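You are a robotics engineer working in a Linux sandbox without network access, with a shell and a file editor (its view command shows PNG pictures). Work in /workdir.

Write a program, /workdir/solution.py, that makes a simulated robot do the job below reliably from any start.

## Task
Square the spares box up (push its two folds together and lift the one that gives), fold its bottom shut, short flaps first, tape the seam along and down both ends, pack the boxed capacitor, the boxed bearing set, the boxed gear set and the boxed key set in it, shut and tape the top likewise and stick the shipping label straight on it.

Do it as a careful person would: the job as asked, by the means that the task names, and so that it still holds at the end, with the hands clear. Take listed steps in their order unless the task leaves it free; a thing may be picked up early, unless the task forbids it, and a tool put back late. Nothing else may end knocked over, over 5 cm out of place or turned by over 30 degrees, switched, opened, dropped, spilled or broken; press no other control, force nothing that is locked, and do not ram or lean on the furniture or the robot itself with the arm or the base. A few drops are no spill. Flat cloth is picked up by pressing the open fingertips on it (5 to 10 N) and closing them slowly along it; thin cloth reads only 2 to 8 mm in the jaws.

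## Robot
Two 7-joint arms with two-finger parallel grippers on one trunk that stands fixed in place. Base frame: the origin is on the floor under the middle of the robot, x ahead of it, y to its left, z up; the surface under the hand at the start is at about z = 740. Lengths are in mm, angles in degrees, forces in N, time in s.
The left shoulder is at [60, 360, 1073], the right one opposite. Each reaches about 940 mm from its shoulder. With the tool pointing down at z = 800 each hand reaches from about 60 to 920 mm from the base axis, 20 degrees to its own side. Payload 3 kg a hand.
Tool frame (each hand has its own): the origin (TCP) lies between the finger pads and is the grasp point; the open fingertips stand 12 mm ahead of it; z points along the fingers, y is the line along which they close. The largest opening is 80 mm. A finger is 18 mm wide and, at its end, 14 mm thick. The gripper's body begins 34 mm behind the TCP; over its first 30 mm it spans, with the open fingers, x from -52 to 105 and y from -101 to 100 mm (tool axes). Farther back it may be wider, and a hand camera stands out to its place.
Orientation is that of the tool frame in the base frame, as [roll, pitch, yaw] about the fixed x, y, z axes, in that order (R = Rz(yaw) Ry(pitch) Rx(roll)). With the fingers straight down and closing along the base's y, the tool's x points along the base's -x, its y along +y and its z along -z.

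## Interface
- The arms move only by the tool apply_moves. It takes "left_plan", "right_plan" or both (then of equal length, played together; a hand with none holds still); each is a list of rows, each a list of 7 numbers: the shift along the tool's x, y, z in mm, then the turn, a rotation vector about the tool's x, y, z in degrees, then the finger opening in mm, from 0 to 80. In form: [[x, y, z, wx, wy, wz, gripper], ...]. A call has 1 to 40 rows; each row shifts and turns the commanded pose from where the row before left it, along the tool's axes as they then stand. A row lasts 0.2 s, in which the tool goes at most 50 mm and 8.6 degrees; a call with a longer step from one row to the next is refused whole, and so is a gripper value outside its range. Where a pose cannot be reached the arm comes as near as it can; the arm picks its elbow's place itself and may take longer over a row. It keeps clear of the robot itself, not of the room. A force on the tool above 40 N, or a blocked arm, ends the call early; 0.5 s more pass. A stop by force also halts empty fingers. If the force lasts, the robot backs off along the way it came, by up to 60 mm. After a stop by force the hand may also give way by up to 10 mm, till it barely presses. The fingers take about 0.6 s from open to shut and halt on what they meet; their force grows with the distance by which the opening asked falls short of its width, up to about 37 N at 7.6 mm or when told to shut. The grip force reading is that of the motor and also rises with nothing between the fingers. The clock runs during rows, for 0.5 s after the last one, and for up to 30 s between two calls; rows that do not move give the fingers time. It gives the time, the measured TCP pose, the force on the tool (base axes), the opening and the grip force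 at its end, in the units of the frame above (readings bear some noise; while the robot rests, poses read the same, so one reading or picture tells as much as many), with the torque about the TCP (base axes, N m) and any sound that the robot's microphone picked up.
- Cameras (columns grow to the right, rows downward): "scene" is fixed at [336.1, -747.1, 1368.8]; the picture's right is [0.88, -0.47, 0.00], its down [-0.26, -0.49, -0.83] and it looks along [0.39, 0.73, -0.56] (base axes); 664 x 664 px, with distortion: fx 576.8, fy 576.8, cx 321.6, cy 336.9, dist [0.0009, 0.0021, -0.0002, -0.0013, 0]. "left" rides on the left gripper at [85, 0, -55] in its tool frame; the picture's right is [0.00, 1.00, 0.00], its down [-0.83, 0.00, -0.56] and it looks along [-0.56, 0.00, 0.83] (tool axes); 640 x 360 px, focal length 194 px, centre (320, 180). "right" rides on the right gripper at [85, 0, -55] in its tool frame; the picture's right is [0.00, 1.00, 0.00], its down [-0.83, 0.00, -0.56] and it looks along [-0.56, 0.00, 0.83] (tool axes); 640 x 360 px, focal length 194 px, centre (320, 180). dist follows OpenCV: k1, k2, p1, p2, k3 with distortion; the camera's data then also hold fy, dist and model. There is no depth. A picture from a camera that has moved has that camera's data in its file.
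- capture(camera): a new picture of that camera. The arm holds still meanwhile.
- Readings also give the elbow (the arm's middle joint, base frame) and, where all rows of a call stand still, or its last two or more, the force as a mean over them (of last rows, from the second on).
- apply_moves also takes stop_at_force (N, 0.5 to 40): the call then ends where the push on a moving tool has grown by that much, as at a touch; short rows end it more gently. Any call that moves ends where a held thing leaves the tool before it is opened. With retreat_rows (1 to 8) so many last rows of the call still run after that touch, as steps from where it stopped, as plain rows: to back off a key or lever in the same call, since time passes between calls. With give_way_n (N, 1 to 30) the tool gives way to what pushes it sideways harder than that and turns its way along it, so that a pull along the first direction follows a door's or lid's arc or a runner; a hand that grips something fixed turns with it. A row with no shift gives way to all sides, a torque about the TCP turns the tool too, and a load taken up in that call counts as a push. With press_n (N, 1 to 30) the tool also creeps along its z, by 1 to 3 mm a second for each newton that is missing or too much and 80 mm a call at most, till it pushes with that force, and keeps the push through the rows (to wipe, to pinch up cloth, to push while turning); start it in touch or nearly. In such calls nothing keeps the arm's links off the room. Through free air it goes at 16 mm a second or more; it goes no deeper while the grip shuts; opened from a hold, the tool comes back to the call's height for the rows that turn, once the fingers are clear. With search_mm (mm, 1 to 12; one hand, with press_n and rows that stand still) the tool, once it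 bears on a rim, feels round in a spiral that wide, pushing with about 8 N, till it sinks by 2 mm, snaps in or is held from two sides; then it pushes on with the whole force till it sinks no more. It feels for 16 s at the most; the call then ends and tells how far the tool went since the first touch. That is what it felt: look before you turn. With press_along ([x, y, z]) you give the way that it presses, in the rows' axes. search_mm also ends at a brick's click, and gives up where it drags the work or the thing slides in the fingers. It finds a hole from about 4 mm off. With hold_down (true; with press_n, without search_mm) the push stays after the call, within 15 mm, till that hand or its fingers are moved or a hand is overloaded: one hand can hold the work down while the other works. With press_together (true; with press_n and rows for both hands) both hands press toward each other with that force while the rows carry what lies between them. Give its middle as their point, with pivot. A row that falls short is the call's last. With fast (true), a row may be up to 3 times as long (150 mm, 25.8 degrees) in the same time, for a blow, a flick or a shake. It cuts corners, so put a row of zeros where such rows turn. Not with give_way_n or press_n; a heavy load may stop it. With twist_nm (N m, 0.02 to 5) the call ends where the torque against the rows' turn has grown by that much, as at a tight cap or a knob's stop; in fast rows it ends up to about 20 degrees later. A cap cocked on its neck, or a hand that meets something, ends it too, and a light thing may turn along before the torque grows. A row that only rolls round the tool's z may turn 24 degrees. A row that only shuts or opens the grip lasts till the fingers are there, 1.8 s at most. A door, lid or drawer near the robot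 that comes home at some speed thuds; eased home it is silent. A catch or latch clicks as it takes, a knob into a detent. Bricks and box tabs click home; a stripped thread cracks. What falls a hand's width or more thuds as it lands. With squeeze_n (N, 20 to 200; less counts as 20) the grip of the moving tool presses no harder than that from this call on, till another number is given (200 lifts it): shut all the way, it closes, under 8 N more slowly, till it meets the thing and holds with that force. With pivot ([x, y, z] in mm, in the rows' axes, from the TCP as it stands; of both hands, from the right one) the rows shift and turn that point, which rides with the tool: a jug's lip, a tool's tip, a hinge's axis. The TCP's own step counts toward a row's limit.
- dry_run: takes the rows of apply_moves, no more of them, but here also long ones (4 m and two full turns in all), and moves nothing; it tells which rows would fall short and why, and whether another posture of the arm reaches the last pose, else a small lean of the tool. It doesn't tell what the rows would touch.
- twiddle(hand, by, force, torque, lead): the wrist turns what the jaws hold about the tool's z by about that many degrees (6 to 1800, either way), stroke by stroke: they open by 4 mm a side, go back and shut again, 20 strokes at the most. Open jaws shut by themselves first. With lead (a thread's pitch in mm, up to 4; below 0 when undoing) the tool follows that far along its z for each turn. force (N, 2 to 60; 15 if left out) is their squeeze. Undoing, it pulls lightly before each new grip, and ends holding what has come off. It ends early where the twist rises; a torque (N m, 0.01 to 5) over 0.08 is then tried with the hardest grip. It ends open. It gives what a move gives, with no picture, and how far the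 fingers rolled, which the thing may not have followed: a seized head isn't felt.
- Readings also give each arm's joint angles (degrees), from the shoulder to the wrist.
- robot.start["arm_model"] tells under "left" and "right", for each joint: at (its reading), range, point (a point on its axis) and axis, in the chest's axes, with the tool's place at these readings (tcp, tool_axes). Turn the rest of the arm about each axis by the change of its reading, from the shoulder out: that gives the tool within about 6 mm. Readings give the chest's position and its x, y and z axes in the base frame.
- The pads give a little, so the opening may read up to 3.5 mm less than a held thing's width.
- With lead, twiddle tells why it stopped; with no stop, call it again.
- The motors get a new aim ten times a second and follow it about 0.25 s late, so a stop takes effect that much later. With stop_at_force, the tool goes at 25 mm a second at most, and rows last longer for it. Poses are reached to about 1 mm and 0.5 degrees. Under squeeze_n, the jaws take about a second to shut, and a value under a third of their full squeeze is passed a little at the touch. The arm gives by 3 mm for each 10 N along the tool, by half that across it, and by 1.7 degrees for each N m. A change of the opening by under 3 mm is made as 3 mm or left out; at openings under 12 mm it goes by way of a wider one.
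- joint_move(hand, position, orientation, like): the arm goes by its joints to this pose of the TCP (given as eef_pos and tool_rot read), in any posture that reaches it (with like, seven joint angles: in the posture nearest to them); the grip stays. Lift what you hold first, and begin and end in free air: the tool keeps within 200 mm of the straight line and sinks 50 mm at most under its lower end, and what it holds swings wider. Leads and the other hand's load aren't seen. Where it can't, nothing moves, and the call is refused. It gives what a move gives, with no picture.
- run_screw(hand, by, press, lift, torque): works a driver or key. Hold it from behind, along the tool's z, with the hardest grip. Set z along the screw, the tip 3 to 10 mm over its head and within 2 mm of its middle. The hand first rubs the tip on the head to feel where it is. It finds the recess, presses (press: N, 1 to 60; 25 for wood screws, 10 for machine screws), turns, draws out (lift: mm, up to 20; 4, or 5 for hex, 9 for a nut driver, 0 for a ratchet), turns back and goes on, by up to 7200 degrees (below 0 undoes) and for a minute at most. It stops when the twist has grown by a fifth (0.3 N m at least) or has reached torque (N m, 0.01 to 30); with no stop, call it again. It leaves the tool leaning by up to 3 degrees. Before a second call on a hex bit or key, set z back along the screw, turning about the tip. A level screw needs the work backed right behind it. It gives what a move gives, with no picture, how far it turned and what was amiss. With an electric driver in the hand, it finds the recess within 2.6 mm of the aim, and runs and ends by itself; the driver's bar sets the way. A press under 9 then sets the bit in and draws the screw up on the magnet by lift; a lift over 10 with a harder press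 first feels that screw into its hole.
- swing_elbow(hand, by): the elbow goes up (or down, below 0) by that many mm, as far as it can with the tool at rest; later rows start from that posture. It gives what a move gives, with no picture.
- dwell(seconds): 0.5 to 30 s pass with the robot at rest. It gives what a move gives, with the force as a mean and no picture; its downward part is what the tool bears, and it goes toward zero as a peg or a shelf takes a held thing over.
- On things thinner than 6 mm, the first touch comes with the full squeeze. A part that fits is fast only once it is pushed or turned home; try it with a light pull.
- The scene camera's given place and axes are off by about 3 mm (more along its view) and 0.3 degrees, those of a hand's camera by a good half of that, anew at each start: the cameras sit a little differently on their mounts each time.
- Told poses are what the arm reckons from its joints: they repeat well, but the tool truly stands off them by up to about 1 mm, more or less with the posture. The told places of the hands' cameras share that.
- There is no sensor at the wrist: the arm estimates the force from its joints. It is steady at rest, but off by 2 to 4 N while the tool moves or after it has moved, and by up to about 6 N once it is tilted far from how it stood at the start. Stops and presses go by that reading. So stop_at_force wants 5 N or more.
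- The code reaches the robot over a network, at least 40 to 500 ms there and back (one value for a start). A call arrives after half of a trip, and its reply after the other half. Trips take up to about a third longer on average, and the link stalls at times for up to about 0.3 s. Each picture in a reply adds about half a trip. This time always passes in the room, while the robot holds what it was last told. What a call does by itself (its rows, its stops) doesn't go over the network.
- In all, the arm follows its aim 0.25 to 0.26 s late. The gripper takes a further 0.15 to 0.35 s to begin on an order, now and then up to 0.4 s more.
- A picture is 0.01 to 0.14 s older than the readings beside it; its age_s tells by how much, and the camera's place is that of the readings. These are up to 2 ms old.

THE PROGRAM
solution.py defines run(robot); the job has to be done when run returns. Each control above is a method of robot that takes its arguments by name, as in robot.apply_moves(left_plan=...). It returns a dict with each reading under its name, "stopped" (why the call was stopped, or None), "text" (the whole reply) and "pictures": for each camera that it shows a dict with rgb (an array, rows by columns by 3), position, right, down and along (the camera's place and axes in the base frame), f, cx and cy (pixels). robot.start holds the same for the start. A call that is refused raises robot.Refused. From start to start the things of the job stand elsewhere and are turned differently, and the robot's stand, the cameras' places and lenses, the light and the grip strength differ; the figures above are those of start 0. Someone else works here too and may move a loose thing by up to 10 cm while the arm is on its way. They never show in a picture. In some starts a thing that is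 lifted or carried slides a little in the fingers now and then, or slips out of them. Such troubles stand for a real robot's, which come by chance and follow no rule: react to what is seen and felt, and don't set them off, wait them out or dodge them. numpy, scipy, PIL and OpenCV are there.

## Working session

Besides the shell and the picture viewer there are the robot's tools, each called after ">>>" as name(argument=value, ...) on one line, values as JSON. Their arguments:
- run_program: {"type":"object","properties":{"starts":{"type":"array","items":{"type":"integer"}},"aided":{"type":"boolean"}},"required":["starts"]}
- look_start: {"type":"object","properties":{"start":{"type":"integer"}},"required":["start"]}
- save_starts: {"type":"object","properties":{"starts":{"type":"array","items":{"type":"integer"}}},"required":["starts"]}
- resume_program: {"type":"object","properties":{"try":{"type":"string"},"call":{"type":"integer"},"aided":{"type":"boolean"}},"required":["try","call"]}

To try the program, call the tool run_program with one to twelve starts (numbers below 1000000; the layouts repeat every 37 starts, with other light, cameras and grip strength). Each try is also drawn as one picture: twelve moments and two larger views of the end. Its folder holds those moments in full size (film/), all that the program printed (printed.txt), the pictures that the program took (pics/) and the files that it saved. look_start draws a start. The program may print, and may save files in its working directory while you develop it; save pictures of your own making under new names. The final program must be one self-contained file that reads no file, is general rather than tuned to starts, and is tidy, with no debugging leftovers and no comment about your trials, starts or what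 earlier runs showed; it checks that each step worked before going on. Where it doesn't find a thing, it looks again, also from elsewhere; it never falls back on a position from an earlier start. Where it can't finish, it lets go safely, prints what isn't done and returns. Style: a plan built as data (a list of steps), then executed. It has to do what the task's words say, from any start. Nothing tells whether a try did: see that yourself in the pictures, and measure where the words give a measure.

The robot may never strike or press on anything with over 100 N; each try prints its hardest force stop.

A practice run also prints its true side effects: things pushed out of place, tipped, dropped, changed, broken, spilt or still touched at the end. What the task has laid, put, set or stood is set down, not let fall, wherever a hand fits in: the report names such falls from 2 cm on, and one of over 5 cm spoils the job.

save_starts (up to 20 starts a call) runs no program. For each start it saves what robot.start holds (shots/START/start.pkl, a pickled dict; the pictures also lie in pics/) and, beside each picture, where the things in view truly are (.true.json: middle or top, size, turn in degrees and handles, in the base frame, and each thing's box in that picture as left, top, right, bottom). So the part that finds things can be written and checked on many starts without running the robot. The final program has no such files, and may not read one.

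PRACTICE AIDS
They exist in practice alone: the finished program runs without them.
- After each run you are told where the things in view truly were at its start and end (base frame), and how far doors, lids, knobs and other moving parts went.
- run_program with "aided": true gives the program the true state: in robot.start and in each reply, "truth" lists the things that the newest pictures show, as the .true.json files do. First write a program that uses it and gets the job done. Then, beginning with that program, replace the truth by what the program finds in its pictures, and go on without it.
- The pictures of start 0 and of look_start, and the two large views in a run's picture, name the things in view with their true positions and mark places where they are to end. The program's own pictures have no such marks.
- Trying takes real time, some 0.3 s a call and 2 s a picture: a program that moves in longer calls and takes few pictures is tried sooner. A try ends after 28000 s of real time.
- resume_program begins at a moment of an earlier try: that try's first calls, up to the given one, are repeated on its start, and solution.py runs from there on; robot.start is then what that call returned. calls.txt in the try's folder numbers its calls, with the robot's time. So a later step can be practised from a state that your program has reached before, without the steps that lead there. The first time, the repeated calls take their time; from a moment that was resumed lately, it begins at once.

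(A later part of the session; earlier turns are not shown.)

```bash
cd /workdir && wc -l src/*.py && cat src/10_head.py src/20_shapes.py src/30_vision.py
```

```text
  182 src/10_head.py
   78 src/20_shapes.py
  216 src/30_vision.py
  261 src/40_arms.py
  255 src/50_scene.py
  215 src/60_box.py
  223 src/70_flaps.py
   69 src/80_pack.py
   79 src/85_label.py
   85 src/90_plan.py
 1663 total
"""Set up a folding box, pack four boxed parts in it, tape it shut and label it.

The job is the list PLAN at the end of this file. Every step looks before it acts, checks its
result and is tried again if the check fails. Lengths are in mm, angles in degrees.
"""
from contextlib import suppress
from dataclasses import astuple, dataclass, replace
from functools import partial
from itertools import product

import cv2
import numpy as np
from scipy.ndimage import map_coordinates
from scipy.optimize import least_squares
from scipy.spatial.transform import Rotation

X, Y, Z = np.eye(3)
HANDS = ("left", "right")
SIDE = {"left": 1, "right": -1}
TABLE = 740.0
TIP = 12.0                      # the fingertips stand this far ahead of the TCP
CLEAR = 320.0                   # at this height above the table a hand passes over everything
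NEAR, FAR = 230.0, 690.0        # a wrist works with ease between these distances from its shoulder
SHOULDER = {hand: np.array([60.0, 360.0 * SIDE[hand], 1073.0]) for hand in HANDS}
PARK = {"left": np.array([470.0, 340.0, 1100.0]), "right": np.array([470.0, -440.0, 1100.0])}

# The box: half sizes to the inner faces, and heights above the middle of its walls.
HALF_LONG, HALF_WIDE, CARD = 110.0, 75.0, 3.5
LONG_HINGE, SHORT_HINGE, FLAP = 50.5, 47.0, 77.0
LID = 52.5                      # outer face of shut flaps
REACH_OF_FLAPS = LONG_HINGE + FLAP
HALF_FLAT = HALF_LONG + HALF_WIDE

# The tape gun, lying on its side: along it from its middle, and to its left.
GUN_GRIP, GUN_ROLLER, GUN_HUB = (-36.0, -18.0), (142.0, -52.0), (36.0, 9.0)
GUN_HANDLE_WIDTH, GUN_GRIP_HEIGHT, ROLLER = 22.0, 28.0, 12.5

LABEL_LONG, LABEL_WIDE, LABEL_HEIGHT = 114.0, 76.0, 75.0
LABEL_ACROSS = -32.0            # the label goes on the front flap, as the leaflet shows
BOARD_SIZE = (200.0, 220.0, 12.0)
PACKING_YAW = -30.0

# Colours as log(red / green) and log(blue / green), with the grey of the hand at zero.
COLOUR = {
    "grey": (0.0, 0.0), "table": (-0.13, -0.02), "card": (0.17, -0.27), "tape": (0.42, -0.78),
    "red": (0.9, -0.1), "blue": (-0.42, 0.45), "green": (-0.54, -0.42), "orange": (0.62, -0.74),
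    "slate": (-0.08, 0.14),
}


@dataclass(frozen=True)
class Part:
    """A boxed part, and the quarter of the box's floor that it goes to."""
    name: str
    colour: str
    size: tuple
    along: int
    across: int


PARTS = (
    Part("capacitor", "blue", (62, 42, 30), 1, 1),
    Part("bearing set", "green", (52, 40, 28), 1, -1),
    Part("gear set", "orange", (66, 48, 34), -1, 1),
    Part("key set", "red", (58, 36, 26), -1, -1),
)


class Trouble(Exception):
    """A step did not go as it should."""


class Refusal(Trouble):
    """The robot would not make a move."""


# ---------------------------------------------------------------------------- geometry

def sin(degrees):
    return np.sin(np.radians(degrees))


def cos(degrees):
    return np.cos(np.radians(degrees))


def unit(vector):
    return vector / np.linalg.norm(vector, axis=-1, keepdims=True)


def wrap(degrees, period=360.0):
    return (degrees + period / 2) % period - period / 2


def ramp(value, low, high):
    return np.clip((value - low) / (high - low), 0.0, 1.0)


def turn(axis, degrees):
    return Rotation.from_rotvec(unit(axis) * degrees, degrees=True).as_matrix()


def steps(start, end, size):
    """Even values from start to end, at most size apart."""
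    return np.linspace(start, end, int(abs(end - start) / size) + 2)


def tool(fingers, camera):
    """Tool axes with the fingers along one direction and the camera toward the other."""
    z = unit(fingers)
    x = unit(camera - z * (camera @ z))
    return np.column_stack([x, np.cross(z, x), z])


def leaning(toward, degrees):
    """Direction of the fingers of an upright hand whose wrist leans toward one side."""
    return -Z * cos(degrees) - toward * sin(degrees)


def tips_at(point, fingers, camera, opening=None):
    """The waypoint that puts the fingertips at a point."""
    axes = tool(fingers, camera)
    return point - TIP * axes[:, 2], axes, opening


def shifted(waypoint, by=0.0, opening=None):
    return waypoint[0] + by, waypoint[1], opening


def raised(waypoint, height):
    """A waypoint, lifted to a height above the table if it is lower."""
    return shifted(waypoint, Z * max(0.0, TABLE + height - waypoint[0][2]), waypoint[2])


def parked(hand):
    return PARK[hand], tool(-Z, SIDE[hand] * Y), None


@dataclass(frozen=True)
class Frame:
    """A place on the table with a heading; u points along it and v to its left."""
    x: float
    y: float
    yaw: float

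    @property
    def u(self):
        return np.array([cos(self.yaw), sin(self.yaw), 0.0])

    @property
    def v(self):
        return np.cross(Z, self.u)

    def at(self, along=0.0, across=0.0, up=0.0):
        return np.array([self.x, self.y, TABLE + up]) + self.u * along + self.v * across

    def place(self, points):
        return self.at() + np.asarray(points, float) @ np.array([self.u, self.v, Z])

    def local(self, points):
        return (points - self.at()) @ np.array([self.u, self.v, Z]).T

    def moved(self, along=0.0, across=0.0, by=0.0):
        x, y, _ = self.at(along, across)
        return Frame(x, y, self.yaw + by)

    def facing(self, yaw, period=180.0):
        """The same place, with the equivalent heading that is nearest to yaw."""
        return replace(self, yaw=yaw + wrap(self.yaw - yaw, period))

    def toward(self, other, share):
        a, b = np.array([self.x, self.y, self.yaw]), np.array([other.x, other.y, other.yaw])
        return Frame(*(a + (b - a) * share))

    def holds(self, points, length, width):
        """Whether points lie over an oblong about this place."""
        return bool(np.all(np.abs(self.local(points)[..., :2]) < (length / 2, width / 2)))

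    def distance(self, other):
        return np.hypot(self.x - other.x, self.y - other.y)


# ---------------------------------------------------------------------------- shapes
# A shape is a list of convex polygons in a Frame's axes, with heights above the table.

def rectangle(length, width, height, along=0.0, across=0.0):
    corners = np.array([(-1, -1), (1, -1), (1, 1), (-1, 1)]) * (length / 2, width / 2)
    return np.column_stack([corners + (along, across), np.full(4, height)])


def border(length, width, along=0.0, across=0.0):
    """Points all round an oblong on the table."""
    corners = rectangle(length, width, 0, along, across)
    return np.linspace(corners, np.roll(corners, 1, axis=0), 12).reshape(-1, 3)


def disc(centre, radius, height):
    angles = np.arange(0, 360, 20)
    return np.column_stack([centre[0] + radius * cos(angles), centre[1] + radius * sin(angles),
                            np.full(len(angles), height)])


def cuboid(length, width, low, high, along=0.0, across=0.0):
    foot, top = (rectangle(length, width, z, along, across) for z in (low, high))
    return [foot, top] + [np.array([foot[i - 1], foot[i], top[i], top[i - 1]]) for i in range(4)]


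@dataclass(frozen=True)
class Form:
    """The angle between the box's walls, and how far its upper flaps are folded in.

    right is the long flap at -v, and left that at +v.
    """
    corner: float = 90.0
    short: float = 0.0
    right: float = 0.0
    left: float = 0.0


def tube(form, lower):
    """The box about its own middle, with z along its folds and its lower flaps at an angle."""
    long = X * (2 * HALF_LONG + CARD)
    short = (X * cos(form.corner) + Y * sin(form.corner)) * (2 * HALF_WIDE + CARD)
    folds = [(a * long + b * short) / 2 for a, b in ((-1, -1), (1, -1), (1, 1), (-1, 1))]
    shape = []
    for i, upper in enumerate((form.short, form.right, form.short, form.left)):
        along = unit(folds[i] - folds[i - 1])
        inward, hinge = np.cross(Z, along), LONG_HINGE if i % 2 else SHORT_HINGE
        a, b = (fold - inward * CARD / 2 for fold in (folds[i - 1] - along, folds[i] + along))
        shape.append(np.array([a - Z * hinge, b - Z * hinge, b + Z * hinge, a + Z * hinge]))
        a, b = a + along * CARD, b - along * CARD
        for end, angle in ((Z, upper), (-Z, lower)):
            flap = (end * cos(angle) + inward * sin(angle)) * (FLAP - 1)
            shape.append(np.array([a, b, b + flap, a + flap]) + end * hinge)
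    return shape


@dataclass(frozen=True)
class Stance:
    """How the opened box rests: its roll about u, and the angle of the flaps that are not watched."""
    roll: float
    lower: float

    def mid(self, form):
        """Height of the middle of its walls."""
        if self.roll:
            return (HALF_WIDE + CARD / 2) * sin(form.corner) + CARD / 2
        return LID if self.lower else REACH_OF_FLAPS - 1.5

    def shape(self, form):
        return [polygon @ turn(X, self.roll).T + Z * self.mid(form) for polygon in tube(form, self.lower)]


LYING, BOTTOM_UP, UPRIGHT = Stance(90, 0), Stance(0, 0), Stance(0, 90)
FLAT_BOX = cuboid(370, 2 * REACH_OF_FLAPS, 1, 9)
BOARD = cuboid(*BOARD_SIZE[:2], 0, BOARD_SIZE[2])
LABEL = [rectangle(LABEL_LONG, LABEL_WIDE, LABEL_HEIGHT)]
GUN_RED = cuboid(129, 20, 16, 44, -88, -17.5) + [disc(GUN_HUB, 36.3, 54.5)]


# ---------------------------------------------------------------------------- seeing

def chroma(rgb):
    rgb = rgb + 4.0
    return np.log(rgb[..., [0, 2]] / rgb[..., 1:2])


def hand_grey(picture):
    """Colour cast of a hand camera, read off the hand's body at the picture's lower edge."""
    return chroma(np.median(picture["rgb"][350:358, 200:440].reshape(-1, 3), axis=0))


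class View:
    """A hand camera's picture, as maps that tell how much each pixel looks like something."""

    def __init__(self, picture, grey, opening):
        self.eye = np.array(picture["position"], float)
        self.axes = np.array([picture[key] for key in ("right", "down", "along")], float)
        self.focal, self.centre = picture["f"], np.array([picture["cx"], picture["cy"]], float)
        rgb = cv2.GaussianBlur(picture["rgb"].astype(np.float32), (0, 0), 0.6)
        self.chroma = (chroma(rgb) - grey).astype(np.float32)
        self.warmth = self.chroma[..., 0] - self.chroma[..., 1]
        self.light = np.log(rgb.mean(axis=2) + 4.0)
        rows, columns = np.indices(self.light.shape)
        off = np.abs(columns - self.centre[0]) - 0.95 * opening
        self.hidden = (rows > 340) | ((rows > 228) & (off > -10) & (off < 45 + (rows - 228)))
        self.hidden[[0, -1]] = self.hidden[:, [0, -1]] = True

    def pixels(self, points):
        local = (points - self.eye) @ self.axes.T
        return self.centre + self.focal * local[..., :2] / np.maximum(local[..., 2:], 1.0)

    def points(self, pixels, height):
        """Where the rays through some pixels meet the level plane at a height above the table."""
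        rays = (pixels - self.centre) / self.focal @ self.axes[:2] + self.axes[2]
        return self.eye + rays * (TABLE + height - self.eye[2]) / np.minimum(rays[..., 2:], -1e-3)

    def read(self, image, points):
        """Values of a map at a table of points; NaN where they are out of sight."""
        where = self.pixels(points).astype(np.float32)
        image = np.where(self.hidden, np.nan, image).astype(np.float32)
        return cv2.remap(image, where, None, cv2.INTER_LINEAR, borderValue=np.nan)

    def like(self, colours, others):
        near, far = (np.min([np.linalg.norm(self.chroma - COLOUR[name], axis=2) for name in names], axis=0)
                     for names in (colours, others))
        return ramp(far / (near + far + 1e-6), 0.25, 0.75)

    def only(self, colour):
        return self.like([colour], [name for name in COLOUR if name != colour])

    def card(self):
        return ramp(self.warmth, 0.06, 0.36) - ramp(self.warmth, 0.75, 1.0)

    def red(self):
        return self.like(["red"], ["table", "card", "tape", "orange"])

    def tinted(self, colour):
        """The hue of a boxed part, even where it is pale, with the white print on it filled in."""
        hue = unit(np.array(COLOUR[colour]))

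        def strength(chroma):
            return chroma @ hue - 1.5 * np.abs(chroma @ (hue[1], -hue[0]))

        plain = max(strength(np.array(COLOUR[name])) for name in ("grey", "table", "card", "slate"))
        coloured = ramp(strength(self.chroma) - plain, 0.1, 0.3)
        return cv2.morphologyEx(coloured.astype(np.float32), cv2.MORPH_CLOSE, np.ones((7, 7)))

    def label(self):
        bright = ramp(self.light - cv2.dilate(self.light, np.ones((25, 25))), -0.9, -0.4)
        return smoothed(self.like(["grey"], ["table", "card", "slate"]) * bright)

    def carton(self, colour):
        """A boxed part of a colour, with the white labels that it bears."""
        others = [name for name in COLOUR if name not in ("grey", "slate", "tape", colour)]
        return smoothed(np.maximum(self.like(["grey", colour], others), self.tinted(colour)))


def smoothed(image):
    """A map without its narrow gaps and its thin lines."""
    image = cv2.morphologyEx(image.astype(np.float32), cv2.MORPH_CLOSE, np.ones((3, 3)))
    return cv2.morphologyEx(image, cv2.MORPH_OPEN, np.ones((3, 3)))


def edge_points(shape, spacing):
    """Points along all edges of a shape, and the directions of these edges."""
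    starts = np.vstack(shape)
    edges = np.vstack([np.roll(polygon, 1, axis=0) for polygon in shape]) - starts
    counts = np.ceil(np.linalg.norm(edges, axis=1) / spacing).astype(int)
    shares = np.concatenate([(np.arange(count) + 0.5) / count for count in counts])
    starts, edges = np.repeat(starts, counts, axis=0), np.repeat(edges, counts, axis=0)
    return starts + edges * shares[:, None], edges


def outline(view, shape, frame, spacing):
    """Which edge points of a shape a view sees on its outline, and the way inward from them."""
    cover = np.zeros(view.light.shape, np.uint8)
    for polygon in shape:
        corners = view.pixels(frame.place(polygon)).clip(-2e3, 2e3)
        cv2.fillConvexPoly(cover, np.round(corners * 16).astype(np.int32), 1, shift=4)
    points, edges = edge_points(shape, spacing)
    rays = points - frame.local(view.eye)
    normals = unit(np.cross(edges, rays) + 1e-9)
    probe = normals * 2.0 * np.linalg.norm(rays, axis=1, keepdims=True) / view.focal
    ahead, behind = view.read(cover, frame.place([points + probe, points - probe]))
    keep = np.abs(ahead - behind) > 0.6
    return keep, normals[keep] * np.sign(ahead - behind)[keep, None]


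def contrast(view, image, pairs, poses):
    """For each pose (x, y, yaw), the summed fall of a map from inner to outer points."""
    sums = []
    for chunk in np.array_split(poses, len(poses) // 4000 + 1):
        x, y, c, s = chunk[:, :1], chunk[:, 1:2], cos(chunk[:, 2:]), sin(chunk[:, 2:])
        inner, outer = (view.read(image, np.stack(np.broadcast_arrays(
            x + c * a - s * b, y + s * a + c * b, TABLE + z), axis=-1)) for a, b, z in pairs.transpose(0, 2, 1))
        sums.append(np.nansum(np.clip(inner - outer, -1, 1), axis=1))
    return np.concatenate(sums)


def fit(evidence, shape, guess, reach=(20, 20), swing=10, coarse=6.0):
    """Find a shape by its outline, within reach of a guess and turned by swing at most.

    evidence is a list of (view, map). Returns the frame and the share of the outline that fits.
    """
    radius = max(np.hypot(*polygon[:, :2].T).max() for polygon in shape)
    pitch = coarse
    while True:
        angle = np.degrees(pitch / radius)
        ranges = [np.arange(-(span // size), span // size + 1) * size
                  for span, size in zip((*reach, swing), (pitch, pitch, angle))]
        poses = np.stack(np.meshgrid(*ranges), axis=-1).reshape(-1, 3) + (guess.x, guess.y, guess.yaw)
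        total, count = np.zeros(len(poses)), 0
        for view, image in evidence:
            pixel = np.linalg.norm(guess.at() - view.eye) / view.focal
            spacing = radius / (6 if pitch == coarse else 16)
            keep, inward = outline(view, shape, guess, spacing)
            if keep.any():
                points, gap = edge_points(shape, spacing)[0][keep], inward * max(pitch, 2 * pixel)
                total += contrast(view, image, np.stack([points + gap, points - gap]), poses)
                count += keep.sum()
        if count < 8:
            return guess, 0.0
        guess, quality = Frame(*poses[total.argmax()]), total.max() / count
        if pitch < 2.5:
            return guess, quality
        reach, swing, pitch = (1.6 * pitch, 1.6 * pitch), 1.6 * angle, pitch / 2


def edge_distance(image):
    """For each pixel of a map, how many pixels it lies inside (or, below zero, outside) its patches."""
    mask = (cv2.resize(image, None, fx=2, fy=2) > 0.5).astype(np.uint8)
    inside, outside = (cv2.distanceTransform(part, cv2.DIST_L2, 5) for part in (mask, 1 - mask))
    return cv2.resize(inside - outside - (mask - 0.5), None, fx=0.5, fy=0.5, interpolation=cv2.INTER_AREA) / 2


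def refine(evidence, shape_of, frame, angles=(), spacing=9.0):
    """Settle a frame, and the angles that its shape depends on, on the edges in some maps.

    Returns both, and the share of the outline that then lies on an edge.
    """
    fields = [(view, edge_distance(image)) for view, image in evidence]
    first = values = np.array([*astuple(frame), *angles])

    def misses(values):
        points = Frame(*values[:3]).place(edge_points(shape_of(*values[3:]), spacing)[0])
        return np.concatenate([map_coordinates(field, view.pixels(points[keep]).T[::-1], order=1, mode="nearest")
                               for (view, field), keep in zip(fields, keeps)] + [(values - first) / 25])

    for _ in range(2):
        keeps = [outline(view, shape_of(*values[3:]), Frame(*values[:3]), spacing)[0] for view, _ in fields]
        values = least_squares(misses, values, loss="cauchy", f_scale=1.5, max_nfev=15, bounds=(first - 45, first + 45),
                               diff_step=0.1 / np.maximum(np.abs(values), 1e-3)).x
    return Frame(*values[:3]), values[3:], np.mean(np.exp(-(misses(values) / 2.5) ** 2))


def match(evidence, stance, form, guess, reach, swing, coarse):
    """Place, stance, form and quality of the opened box, starting from a guess of its form and place."""
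    frame, _ = fit(evidence, stance.shape(form), guess, (reach, reach), swing, coarse)
    frame, angles, quality = refine(evidence, lambda *angles: stance.shape(Form(*angles)), frame, astuple(form))
    return frame, stance, Form(*angles), quality


def table_edge(view):
    """x of the table's front edge."""
    xs, ys = np.arange(250.0, 650.0, 2.0), view.eye[1] + np.arange(-300.0, 300.0, 10.0)
    grid = np.stack(np.broadcast_arrays(xs[:, None], ys, TABLE), axis=-1)
    seen = np.nan_to_num(view.read(view.only("table"), grid)).mean(axis=1)
    return xs[np.argmax(seen > 0.5 * seen.max())]


def slot_side(views, frame):
    """Above zero if the slots between the upper flaps of the flat box lie toward -u."""
    across = np.r_[-118:-60:4, 62:120:4]
    depth = np.zeros(2)
    for view in views:
        for i, side in enumerate((-1, 1)):
            grid = np.array([[frame.at(side * along, b, 9) for b in across] for along in range(23, 48)])
            light = view.read(view.light, grid)
            dips = np.median(light, axis=0) - light.min(axis=0)
            depth[i] += np.nansum(dips)
    return depth[0] - depth[1]


def blobs(view, image, height, least):
    """Places and areas (mm²) of the patches of a map, largest first, at a height above the table."""
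    mask = ((image > 0.6) & ~view.hidden).astype(np.uint8)
    _, _, stats, centres = cv2.connectedComponentsWithStats(mask)
    found = []
    for pixels, point in zip(stats[1:, cv2.CC_STAT_AREA], view.points(centres[1:], height)):
        area = pixels * ((point - view.eye) @ view.axes[2] / view.focal) ** 2
        if area > least and pixels > 8:
            found.append((area, point))
    return [point for _, point in sorted(found, key=lambda blob: -blob[0])]
```

```bash
cd /workdir && cat src/40_arms.py src/50_scene.py
```

```text
# ---------------------------------------------------------------------------- moving
# A waypoint is (TCP position, tool axes, finger opening or None to keep it).

def angle_between(axes, other):
    return np.degrees(Rotation.from_matrix(axes.T @ other).magnitude())


def pieces(start, goal, step, spin):
    """Into how many pieces the way between two waypoints falls, at most step mm and spin degrees each."""
    return int(max(np.linalg.norm(goal[0] - start[0]) / step, angle_between(start[1], goal[1]) / spin) - 1e-6) + 1


def span(hand, position, fingers):
    """How far the wrist is from the shoulder, for a place of the TCP and a direction of the fingers."""
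    offset = position - SHOULDER[hand]
    ahead = offset @ fingers
    return np.hypot(np.linalg.norm(offset - ahead * fingers) - 88, ahead - 207)


def reachable(hand, waypoint):
    """A waypoint, shifted toward the shoulder or away from it into easy reach."""
    position, axes, opening = waypoint
    outward = unit((position - 207 * axes[:, 2] - SHOULDER[hand]) * (1, 1, 0))
    for _ in range(3):
        length = span(hand, position, axes[:, 2])
        position = position + outward * (np.clip(length, NEAR, FAR) - length)
    return position, axes, opening


class ArmModel:
    """Kinematics of one arm, to choose postures that leave room in every joint."""

    EASY, LEEWAY = np.array([10, 10, 5, 120, 0, 65, -45]), np.array([80, 60, 60, 80, 120, 100, 200])
    USUAL = [(10, 10, 5, 120, 0, 65, roll) for roll in (20, -70, -160, 100)]
    UNUSUAL = [(10 - out, 30, out, 120, wrist, 30, roll)
               for out, wrist, roll in product((-40, 0, 40), (-120, 0, 120), (-150, -40, 70))]

    def __init__(self, start, hand):
        model, chest = start["arm_model"][hand], np.array(start["chest position"])
        self.zero, (self.low, self.high) = np.array(model["at"]), np.array(model["range"]).T
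        self.points, self.axes = model["point"] + chest, unit(np.array(model["axis"]))
        self.tcp, self.tool = model["tcp"] + chest, np.array(model["tool_axes"]).T

    def forward(self, joints):
        """Tool position and axes, their Jacobian, and the places of the joints."""
        turns = Rotation.from_rotvec(self.axes * (joints - self.zero)[:, None], degrees=True).as_matrix()
        rotation, shift, points, axes = np.eye(3), np.zeros(3), [], []
        for point, axis, own in zip(self.points, self.axes, turns):
            points.append(rotation @ point + shift)
            axes.append(rotation @ axis)
            shift, rotation = shift + rotation @ (point - own @ point), rotation @ own
        tcp = rotation @ self.tcp + shift
        return tcp, rotation @ self.tool, np.hstack([np.cross(axes, tcp - points) / 300, axes]).T, points

    def solve(self, waypoint, joints, easing=20):
        """Joint angles for a waypoint near the given ones, and by how much they miss it.

        For some rounds, the joints also ease away from their ends.
        """
        for count in range(easing + 10):
            tcp, axes, jacobian, _ = self.forward(joints)
            miss = np.r_[(waypoint[0] - tcp) / 300, Rotation.from_matrix(waypoint[1] @ axes.T).as_rotvec()]
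            inverse = jacobian.T @ np.linalg.inv(jacobian @ jacobian.T + 1e-4 * np.eye(6))
            relief = -0.1 * ((2 * joints - self.low - self.high) / (self.high - self.low)) ** 7 * (count < easing)
            change = inverse @ miss + relief - inverse @ jacobian @ relief
            size = np.abs(change).max()
            joints = np.clip(joints + np.degrees(change) * min(1, 0.3 / (size + 1e-9)), self.low, self.high)
            if size < 2e-3:
                break
        return joints, 300 * np.linalg.norm(miss)

    def follow(self, joints, path):
        """Go through a path with the least motion of the joints, as the robot does.

        Returns the last joint angles, and how much the arm had to strain and how awkward it was on average.
        """
        places = list(path[:1])
        for start, goal in zip(path, path[1:]):
            twist = Rotation.from_matrix(start[1].T @ goal[1]).as_rotvec()
            places += [(start[0] + (goal[0] - start[0]) * share, start[1] @ Rotation.from_rotvec(twist * share).as_matrix())
                       for share in np.linspace(0, 1, pieces(start, goal, 45, 8) + 1)[1:]]
        strain, awkwardness = 0.0, 0.0
        for place in places:
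            before, (joints, miss) = joints, self.solve(place, joints, 1)
            room = min((joints - self.low).min(), (self.high - joints).min(), joints[3] - 30)
            from_trunk = np.linalg.norm(np.linspace(*self.forward(joints)[3][3:5], 5)[:, :2], axis=1).min()
            excesses = 10 * (miss - 1), (12 - room) / 2, (np.abs(joints - before).max() - 20) / 4, (190 - from_trunk) / 5
            strain = max(strain, np.maximum(excesses, 0).sum())
            awkwardness += np.sum(((joints - self.EASY) / self.LEEWAY) ** 2) / len(places)
            if strain > 500:
                break
        return joints, strain, awkwardness

    def effort(self, joints, way, work):
        """How hard it is to go along a way from some joint angles, and then through the waypoints of the work."""
        joints, strain, _ = self.follow(joints, way)
        return strain if strain > 500 else strain + sum(self.follow(joints, work)[1:])

    def posture(self, way, work, enough=3.0):
        """The joint angles with which to begin a way, so that it and the work take least effort; and that effort."""
        found = []
        for seeds in (self.USUAL, self.UNUSUAL):
            for seed in seeds:
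                joints, miss = self.solve(way[0], np.array(seed, float))
                if all(np.abs(joints - other).max() > 15 for other, _ in found):
                    found.append((joints, self.effort(joints, way, work) if miss < 2 else 1000 + miss))
            best = min(found, key=lambda option: option[1])
            if best[1] < enough:
                break
        return best


class Arms:
    """Both arms: their readings, their cameras and moves through waypoints."""

    def __init__(self, robot):
        self.robot, self.reply = robot, robot.start
        self.models = {hand: ArmModel(robot.start, hand) for hand in HANDS}
        self.grey = {hand: hand_grey(robot.start["pictures"][hand]) for hand in HANDS}
        self.aim = {hand: (*self.pose(hand), 80.0) for hand in HANDS}
        self.headroom = CLEAR

    def pose(self, hand):
        axes = Rotation.from_euler("xyz", self.reply[f"{hand}_tool_rot"], degrees=True).as_matrix()
        return np.array(self.reply[f"{hand}_eef_pos"], float), axes

    def force(self, hand):
        return np.array(self.reply[f"{hand}_ft_force"], float)

    def width(self, hand):
        return self.reply[f"{hand}_width"]

    def joints(self, hand):
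        return np.array(self.reply[f"{hand}_joint angles"], float)

    def heard(self, sound):
        return sound in str(self.reply.get("heard"))

    def look(self, hand):
        return View(self.robot.capture(camera=hand)["pictures"][hand], self.grey[hand], self.width(hand))

    def wait(self, seconds):
        self.reply = self.robot.dwell(seconds=seconds)

    def rows(self, paths, step, spin):
        """Rows that take the hands through paths of equal length, and the last waypoints."""
        now, rows = {hand: self.aim[hand] for hand in paths}, {hand: [] for hand in paths}
        for goals in zip(*paths.values()):
            count = max(pieces(now[hand], goal, step, spin) for hand, goal in zip(paths, goals))
            for hand, goal in zip(paths, goals):
                position, axes, opening = now[hand]
                opening = opening if goal[2] is None else float(goal[2])
                twist = Rotation.from_matrix(axes.T @ goal[1]).as_rotvec(degrees=True) / count
                for _ in range(count):
                    rows[hand].append([*(axes.T @ (goal[0] - position) / count).tolist(), *twist.tolist(), opening])
                    axes = axes @ Rotation.from_rotvec(twist, degrees=True).as_matrix()
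                now[hand] = (goal[0], goal[1], opening)
        return rows, now

    def move(self, paths, step=45, spin=8, rest=0, **options):
        """Follow paths with at most step mm and spin degrees a row, then rest for some rows.

        With stop_at_force it tells whether something was touched; any other stop is trouble.
        """
        rows, ends = self.rows(paths, step, spin)
        for hand in rows:
            rows[hand] += [[0.0] * 6 + [ends[hand][2]]] * rest
        for first in range(0, len(rows[hand]), 40):
            plans = {f"{hand}_plan": rows[hand][first:first + 40] for hand in rows}
            try:
                self.reply = self.robot.apply_moves(**plans, **options)
                stop, refusal = self.reply["stopped"], "out of reach" if "out of reach" in self.reply["text"] else None
            except self.robot.Refused as error:
                stop, refusal = None, error
            if stop or refusal:
                self.aim.update({hand: (*self.pose(hand), rows[hand][first][6]) for hand in paths})
                if stop and "force" in stop and "stop_at_force" in options:
                    return True
                raise (Trouble if stop else Refusal)(f"the {' and the '.join(paths)} hand stopped ({stop or refusal})")
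        self.aim.update(ends)
        return False

    def go(self, hand, *waypoints, **options):
        return self.move({hand: waypoints}, **options)

    def both(self, path, **options):
        """Move each hand through the waypoints that a function gives for it."""
        return self.move({hand: path(hand) for hand in HANDS}, **options)

    def grip(self, hands, opening, **options):
        self.move({hand: [shifted(self.aim[hand], opening=opening)] for hand in hands}, rest=2, **options)

    def over(self, hand, waypoint):
        return reachable(hand, raised(waypoint, self.headroom))

    def is_low(self, hand):
        return self.aim[hand][0][2] < TABLE + self.headroom - 3

    def rise(self, hands):
        paths = {hand: [self.over(hand, self.aim[hand])] for hand in hands if self.is_low(hand)}
        if paths:
            self.move(paths)

    def swing(self, hand, waypoint, like):
        position, axes, _ = waypoint
        try:
            self.reply = self.robot.joint_move(
                hand=hand, position=position.tolist(), like=like.tolist(),
                orientation=Rotation.from_matrix(axes).as_euler("xyz", degrees=True).tolist())
        except self.robot.Refused as refusal:
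            raise Refusal(f"the {hand} arm cannot swing round ({refusal})") from None
        arrived = not self.reply["stopped"]
        self.aim[hand] = (*((position, axes) if arrived else self.pose(hand)), self.aim[hand][2])
        if not arrived:
            raise Trouble(f"the {hand} arm stopped ({self.reply['stopped']})")

    def cross(self, goals):
        self.move({hand: [self.over(hand, self.aim[hand]), self.over(hand, goal), goal] for hand, goal in goals.items()})
        self.aim.update({hand: (self.pose(hand)[0], *self.aim[hand][1:]) for hand in goals})

    def travel(self, goals, ahead=lambda hand: []):
        """Take hands up, over everything on the table and down to their goals.

        An arm swings into another posture on the way if that suits the goal and the waypoints ahead of it better.
        Where the robot refuses the way, the hands go one by one by way of their parking places.
        """
        def plan(hand, via):
            return via, *self.models[hand].posture([via, self.over(hand, goals[hand]), goals[hand]], [goals[hand], *ahead(hand)])

        try:
            for hand, goal in goals.items():
                aim, about = self.aim[hand], angle_between(self.aim[hand][1], goal[1]) > 120
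                direct = np.inf if about else self.models[hand].effort(
                    self.joints(hand), [aim, self.over(hand, aim), self.over(hand, goal), goal], [goal, *ahead(hand)])
                if direct > 2:
                    via, joints, effort = plan(hand, self.over(hand, shifted(goal, SIDE[hand] * 70 * Y)))
                    if effort + 1 < direct:
                        self.rise(goals)
                        self.swing(hand, via, joints)
            self.cross(goals)
        except Refusal:
            for hand in goals:
                with suppress(Refusal):
                    self.go(hand, self.over(hand, self.aim[hand]), self.over(hand, (PARK[hand], *self.aim[hand][1:])))
            for hand, goal in goals.items():
                self.swing(hand, *plan(hand, self.over(hand, (PARK[hand], *goal[1:])))[:2])
                self.cross({hand: goal})

    def travel_both(self, goal, **ahead):
        self.travel({hand: goal(hand) for hand in HANDS}, **ahead)

    def park(self, *hands):
        self.travel({hand: parked(hand) for hand in hands})

    def peer(self, goals, **ahead):
        """Pictures from some hands at their goals, or from as near to these as they come."""
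        with suppress(Refusal):
            self.travel({hand: reachable(hand, goal) for hand, goal in goals.items()}, **ahead)
        return [self.look(hand) for hand in goals]


# ---------------------------------------------------------------------------- the workbench

@dataclass(frozen=True)
class Thing:
    """Something on the table: how it looks, and where and with which hands to search for it."""
    name: str
    shape: list
    looks: object
    hands: tuple
    region: Frame
    reach: tuple
    swing: float
    footprint: tuple
    least: float


FLAT = Thing("flat box", FLAT_BOX, View.card, HANDS, Frame(630, -80, 0), (200, 300), 90, (370, 255), 0.5)
TRAY = Thing("picking board", BOARD, View.card, ("left",), Frame(670, 290, 0), (220, 220), 90, BOARD_SIZE[:2], 0.4)
GUN = Thing("tape gun", GUN_RED, View.red, ("right",), Frame(630, -450, 0), (200, 200), 60, (307, 130), 0.45)
FEEDER = Thing("label", LABEL, View.label, HANDS, Frame(840, -290, 0), (170, 210), 50, (150, 125, 15), 0.6)


@dataclass(frozen=True)
class Carton:
    """How a boxed part lies: its length, width and height so, and the height of what it lies on."""
    size: tuple
    foot: float

    @property
    def shape(self):
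        return cuboid(*self.size[:2], self.foot, self.foot + self.size[2])


@dataclass(frozen=True)
class Load:
    """What a hand carries: how wide it is, and the waypoint at which it can be put back, if any."""
    width: float
    home: tuple = None


class Bench:
    """What is known about the table and the things on it."""

    def __init__(self, robot):
        self.arms = Arms(robot)
        self.edge = None
        self.places = {}
        self.box, self.stance, self.form = None, LYING, Form(0)
        self.views = []
        self.gun_home, self.gun_leeway = None, 32.0
        self.loads = {}

    @property
    def mid(self):
        return self.stance.mid(self.form)

    def holds(self, hand):
        return hand in self.loads and abs(self.arms.width(hand) + 1 - self.loads[hand].width) < 5

    def take(self, hand, name, grip, load, squeeze):
        """Lower the open hand to a waypoint and shut it on a thing."""
        if self.arms.go(hand, grip, step=5, stop_at_force=9):
            raise Trouble(f"the hand met the {name} instead of taking it")
        self.arms.grip([hand], 0, squeeze_n=squeeze)
        self.loads[hand] = load
        if not self.holds(hand):
            raise Trouble(f"the hand missed the {name}")

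    def release(self, hand, gap):
        self.arms.grip([hand], min(80, self.loads[hand].width + gap), squeeze_n=200)
        del self.loads[hand]

    def put_back(self, hand):
        """Set what a hand carries down where it belongs, and lift the hand clear."""
        arms, home = self.arms, self.loads[hand].home
        arms.go(hand, shifted(home, 150 * Z), spin=6, step=35)
        arms.go(hand, shifted(home, 22 * Z), step=20)
        arms.go(hand, shifted(home, -3 * Z), step=3, stop_at_force=8)
        self.release(hand, 30)
        arms.go(hand, shifted(home, 70 * Z), step=25)

    def views_from(self, x, y, height):
        """Pictures from both hands, with their cameras toward the robot."""
        goals = {hand: (np.array([x, y + SIDE[hand] * 240, TABLE + height]), tool(-Z, -X), 80) for hand in HANDS}
        return dict(zip(HANDS, self.arms.peer(goals)))

    def views_of(self, frame, height, hands=HANDS):
        """Pictures of a place from its left and from its right."""
        self.views = self.arms.peer({hand: (frame.at(up=height) + SIDE[hand] * 125 * Y - 25 * X, tool(-Z, SIDE[hand] * Y), 80)
                                     for hand in hands})
        return self.views

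    def search(self, things):
        """Find things from high up, from one place after the other until all are seen."""
        for x, y in ((470, -50), (600, -130), (600, 100), (400, 0)):
            views = self.views_from(x, y, 410)
            self.edge = self.edge or np.mean([table_edge(view) for view in views.values()])
            for thing in list(things):
                evidence = [(views[hand], thing.looks(views[hand])) for hand in thing.hands]
                frame, quality = fit(evidence, thing.shape, thing.region, thing.reach, thing.swing, 12)
                if quality > thing.least:
                    self.places[thing.name] = frame
                    things = [other for other in things if other is not thing]
            if not things:
                return
        raise Trouble("not found: " + ", ".join(thing.name for thing in things))

    def see(self, thing, hand, path):
        """Look closely at a thing. For a place of it, path gives the waypoint to look from and those that follow."""
        for _ in range(4):
            guess = self.places[thing.name]
            first, *rest = path(guess)
            evidence = [(view, thing.looks(view)) for view in self.arms.peer({hand: first}, ahead=lambda _: rest)]
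            frame, quality = fit(evidence, thing.shape, guess, (120, 120), 45, 8)
            if quality < thing.least:
                self.search([thing])
                continue
            self.places[thing.name] = frame = refine(evidence, lambda: thing.shape, frame, spacing=5)[0]
            if frame.distance(guess) < 20 and abs(frame.yaw - guess.yaw) < 12:
                return frame
        raise Trouble(f"the {thing.name} is not to be seen")

    def find_part(self, view, part, least):
        """The carton and its place that fit a view best, or None. It may lie on any face, on or off the board."""
        evidence, (length, width, height) = [(view, view.carton(part.colour))], part.size
        board, best, found = self.places[TRAY.name], least, None
        for blob in blobs(view, view.tinted(part.colour), 35, 50)[:5]:
            if (span("left", blob, -Z) > 860 or self.box.holds(blob, 2 * HALF_LONG + 40, 2 * HALF_WIDE + 20)
                    or self.places[GUN.name].holds(blob, *GUN.footprint)):
                continue
            foot = BOARD_SIZE[2] * board.holds(blob, BOARD_SIZE[0] + 20, BOARD_SIZE[1] + 20)
            for size, yaw in product((part.size, (length, height, width), (width, height, length)), (0, 90)):
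                carton = Carton(size, foot)
                place, contrast = fit(evidence, carton.shape, Frame(*blob[:2], yaw), (40, 40), 45, 7)
                place, _, quality = refine(evidence, lambda: carton.shape, place, spacing=4)
                score = contrast * quality * (1 if size == part.size else 0.85)
                if score > best:
                    best, found = score, (carton, place)
        return found

    def see_part(self, part, stance):
        """Search for a boxed part, then look at it from the waypoint that stance gives for it."""
        board = self.places[TRAY.name]
        for x, y, height in ((board.x - 60, board.y, 190), (board.x - 90, board.y, 340), (470, 230, 380), (520, -20, 380)):
            goal, guess = (np.array([x, y, TABLE + height]), tool(-Z, -X), 80), None
            for _ in range(4):
                found = self.find_part(*self.arms.peer({"left": goal}), part, 0.36 if guess else 0.15)
                if not found:
                    break
                if guess and found[1].distance(guess) < 20:
                    return found
                goal, guess = stance(*found), found[1]
        raise Trouble(f"the {part.name} is not to be seen")

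    def see_flat_box(self):
        """Look at the flat box; u comes to point from the fold that lies on the table to the other."""
        for _ in range(3):
            guess = self.places[FLAT.name]
            views = self.views_of(guess, CLEAR)
            evidence = [(view, view.card()) for view in views]
            box, quality = fit(evidence, FLAT_BOX, guess, (130, 130), 90, 14)
            if quality < FLAT.least:
                self.search([FLAT])
                continue
            box = refine(evidence, lambda: FLAT_BOX, box)[0]
            self.places[FLAT.name] = self.box = box.moved(by=180 * (slot_side(views, box) < 0))
            if box.distance(guess) < 50:
                return self.box
        raise Trouble("the flat box is not to be seen")

    def see_box(self, hands=HANDS, stance=None, **angles):
        """Look at the opened box.

        The keywords give the angles to try for what has changed in its form, and a new stance that it may be in.
        """
        forms = [replace(Form() if stance else self.form, **dict(zip(angles, values))) for values in product(*angles.values())]
        states = [(stance or self.stance, form) for form in forms] + [(self.stance, self.form)] * bool(stance)
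        for _ in range(3):
            guess = self.box
            evidence = [(view, view.card()) for view in self.views_of(guess, 370, hands)]
            for search in ((24, 9, 6), (130, 90, 14)):
                *state, quality = max((match(evidence, *state, guess, *search) for state in states), key=lambda found: found[-1])
                if quality > 0.55:
                    break
            else:
                break
            self.box, self.stance, self.form = state
            if self.box.distance(guess) < 50:
                return self.form
        raise Trouble("the box is not where, or not as, it should be")

    def watch_box(self, hand):
        """See with one hand whether the box is still where it was, and park that hand."""
        box, form = self.box, self.form
        self.see_box([hand])
        self.form = form
        if self.box.distance(box) < 9 and abs(self.box.yaw - box.yaw) < 4:
            self.box = box
        self.arms.park(hand)

    def roomiest(self, x, yaws, oblongs, work, keep_free=(), turns=(0,)):
        """A place for the box, if possible at x and the first of some yaws, with room and within easy reach.

        oblongs (length, width) about the box have to be free, also while it passes through some turns.
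        work lists (hand, place of the TCP, direction of the fingers) about it.
        """
        obstacles = np.vstack([self.places[thing.name].place(border(*thing.footprint))
                               for thing in (TRAY, GUN, FEEDER)] + list(keep_free))
        halves = np.array(oblongs)[:, None] / 2

        def merit(frame):
            room = min((np.abs(frame.moved(by=angle).local(obstacles)[:, :2]) - halves).max(axis=2).min() for angle in turns)
            overhang = self.edge - frame.place(rectangle(2 * HALF_LONG, 2 * HALF_WIDE, 0))[:, 0].min()
            strain = 0.0
            for hand, place, fingers in work:
                position, fingers = frame.place(place), unit(frame.place(fingers) - frame.at())
                length, from_trunk = span(hand, position, fingers), np.linalg.norm((position - 207 * fingers)[:2])
                strain += max(length - FAR, NEAR - length, 0) + max(190 - from_trunk, 0) + 0.01 * length
            return (0.4 * min(room, 45) + 3 * min(room - 8, 0) - strain - 0.5 * max(overhang + 12, 0)
                    - 0.1 * abs(frame.x - x) - 0.3 * abs(frame.yaw - yaws[0]))

        xs = max(self.edge + 65, 500) + np.arange(0, 170, 15)
        return max((Frame(*values) for values in product(xs, range(-270, 170, 15), yaws)), key=merit)

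    def flat_spot(self, box):
        """Where the flat box can be pushed open and stood up, turned toward that as far as it can be at one go."""
        yaw = box.yaw + np.clip(-90 - box.yaw, -80, 80)
        work = [("left", (-47, -170, 150), (0, 4, -1)), ("left", (-92, 77, 250), -Z)] if yaw == -90 else [("left", Z, -Z)]
        return self.roomiest(590, [yaw], [(380, 255), (440, 100)], work, turns=steps(box.yaw - yaw, 0, 15))

    def spot(self, lengthwise):
        """Where the standing box has room for the work on it, lengthwise or crosswise to the robot."""
        if not lengthwise:
            return self.roomiest(560, [-90], [(300, 200), (420, 60)], [("left", (-92, 77, 250), -Z), ("right", (92, -77, 250), -Z)])
        mid, yaws = self.mid, [0, -5, -10, -15]
        work = [("right", (207, 0, mid + 195), Y), ("right", (-262, 0, mid + 190), Y),
                ("left", (20, 57, mid + 60), (0, -2, -3)), ("left", (0, 48, mid + 150), -Z)]
        if self.stance == BOTTOM_UP:
            return self.roomiest(600, yaws, [(290, 170), (150, 400)], work)
        peeling = self.places[FEEDER.name].place(border(180, 145, -140, 42))
        return self.roomiest(600, yaws, [(250, 190), (420, 60)], work + [("left", (48, -22, 120), (0, -2, -3))], [peeling])

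    def packing_spot(self):
        gripping = self.places[TRAY.name].place(border(BOARD_SIZE[0] + 100, BOARD_SIZE[1] + 100))
        return self.roomiest(560, [PACKING_YAW], [(227, 170)], [("left", (17, -16, 55), (-1, 0, -4))], [gripping])


def survey(bench):
    bench.search([FLAT, TRAY, GUN, FEEDER])


def is_surveyed(bench):
    return all(thing.name in bench.places for thing in (FLAT, TRAY, GUN, FEEDER))
```

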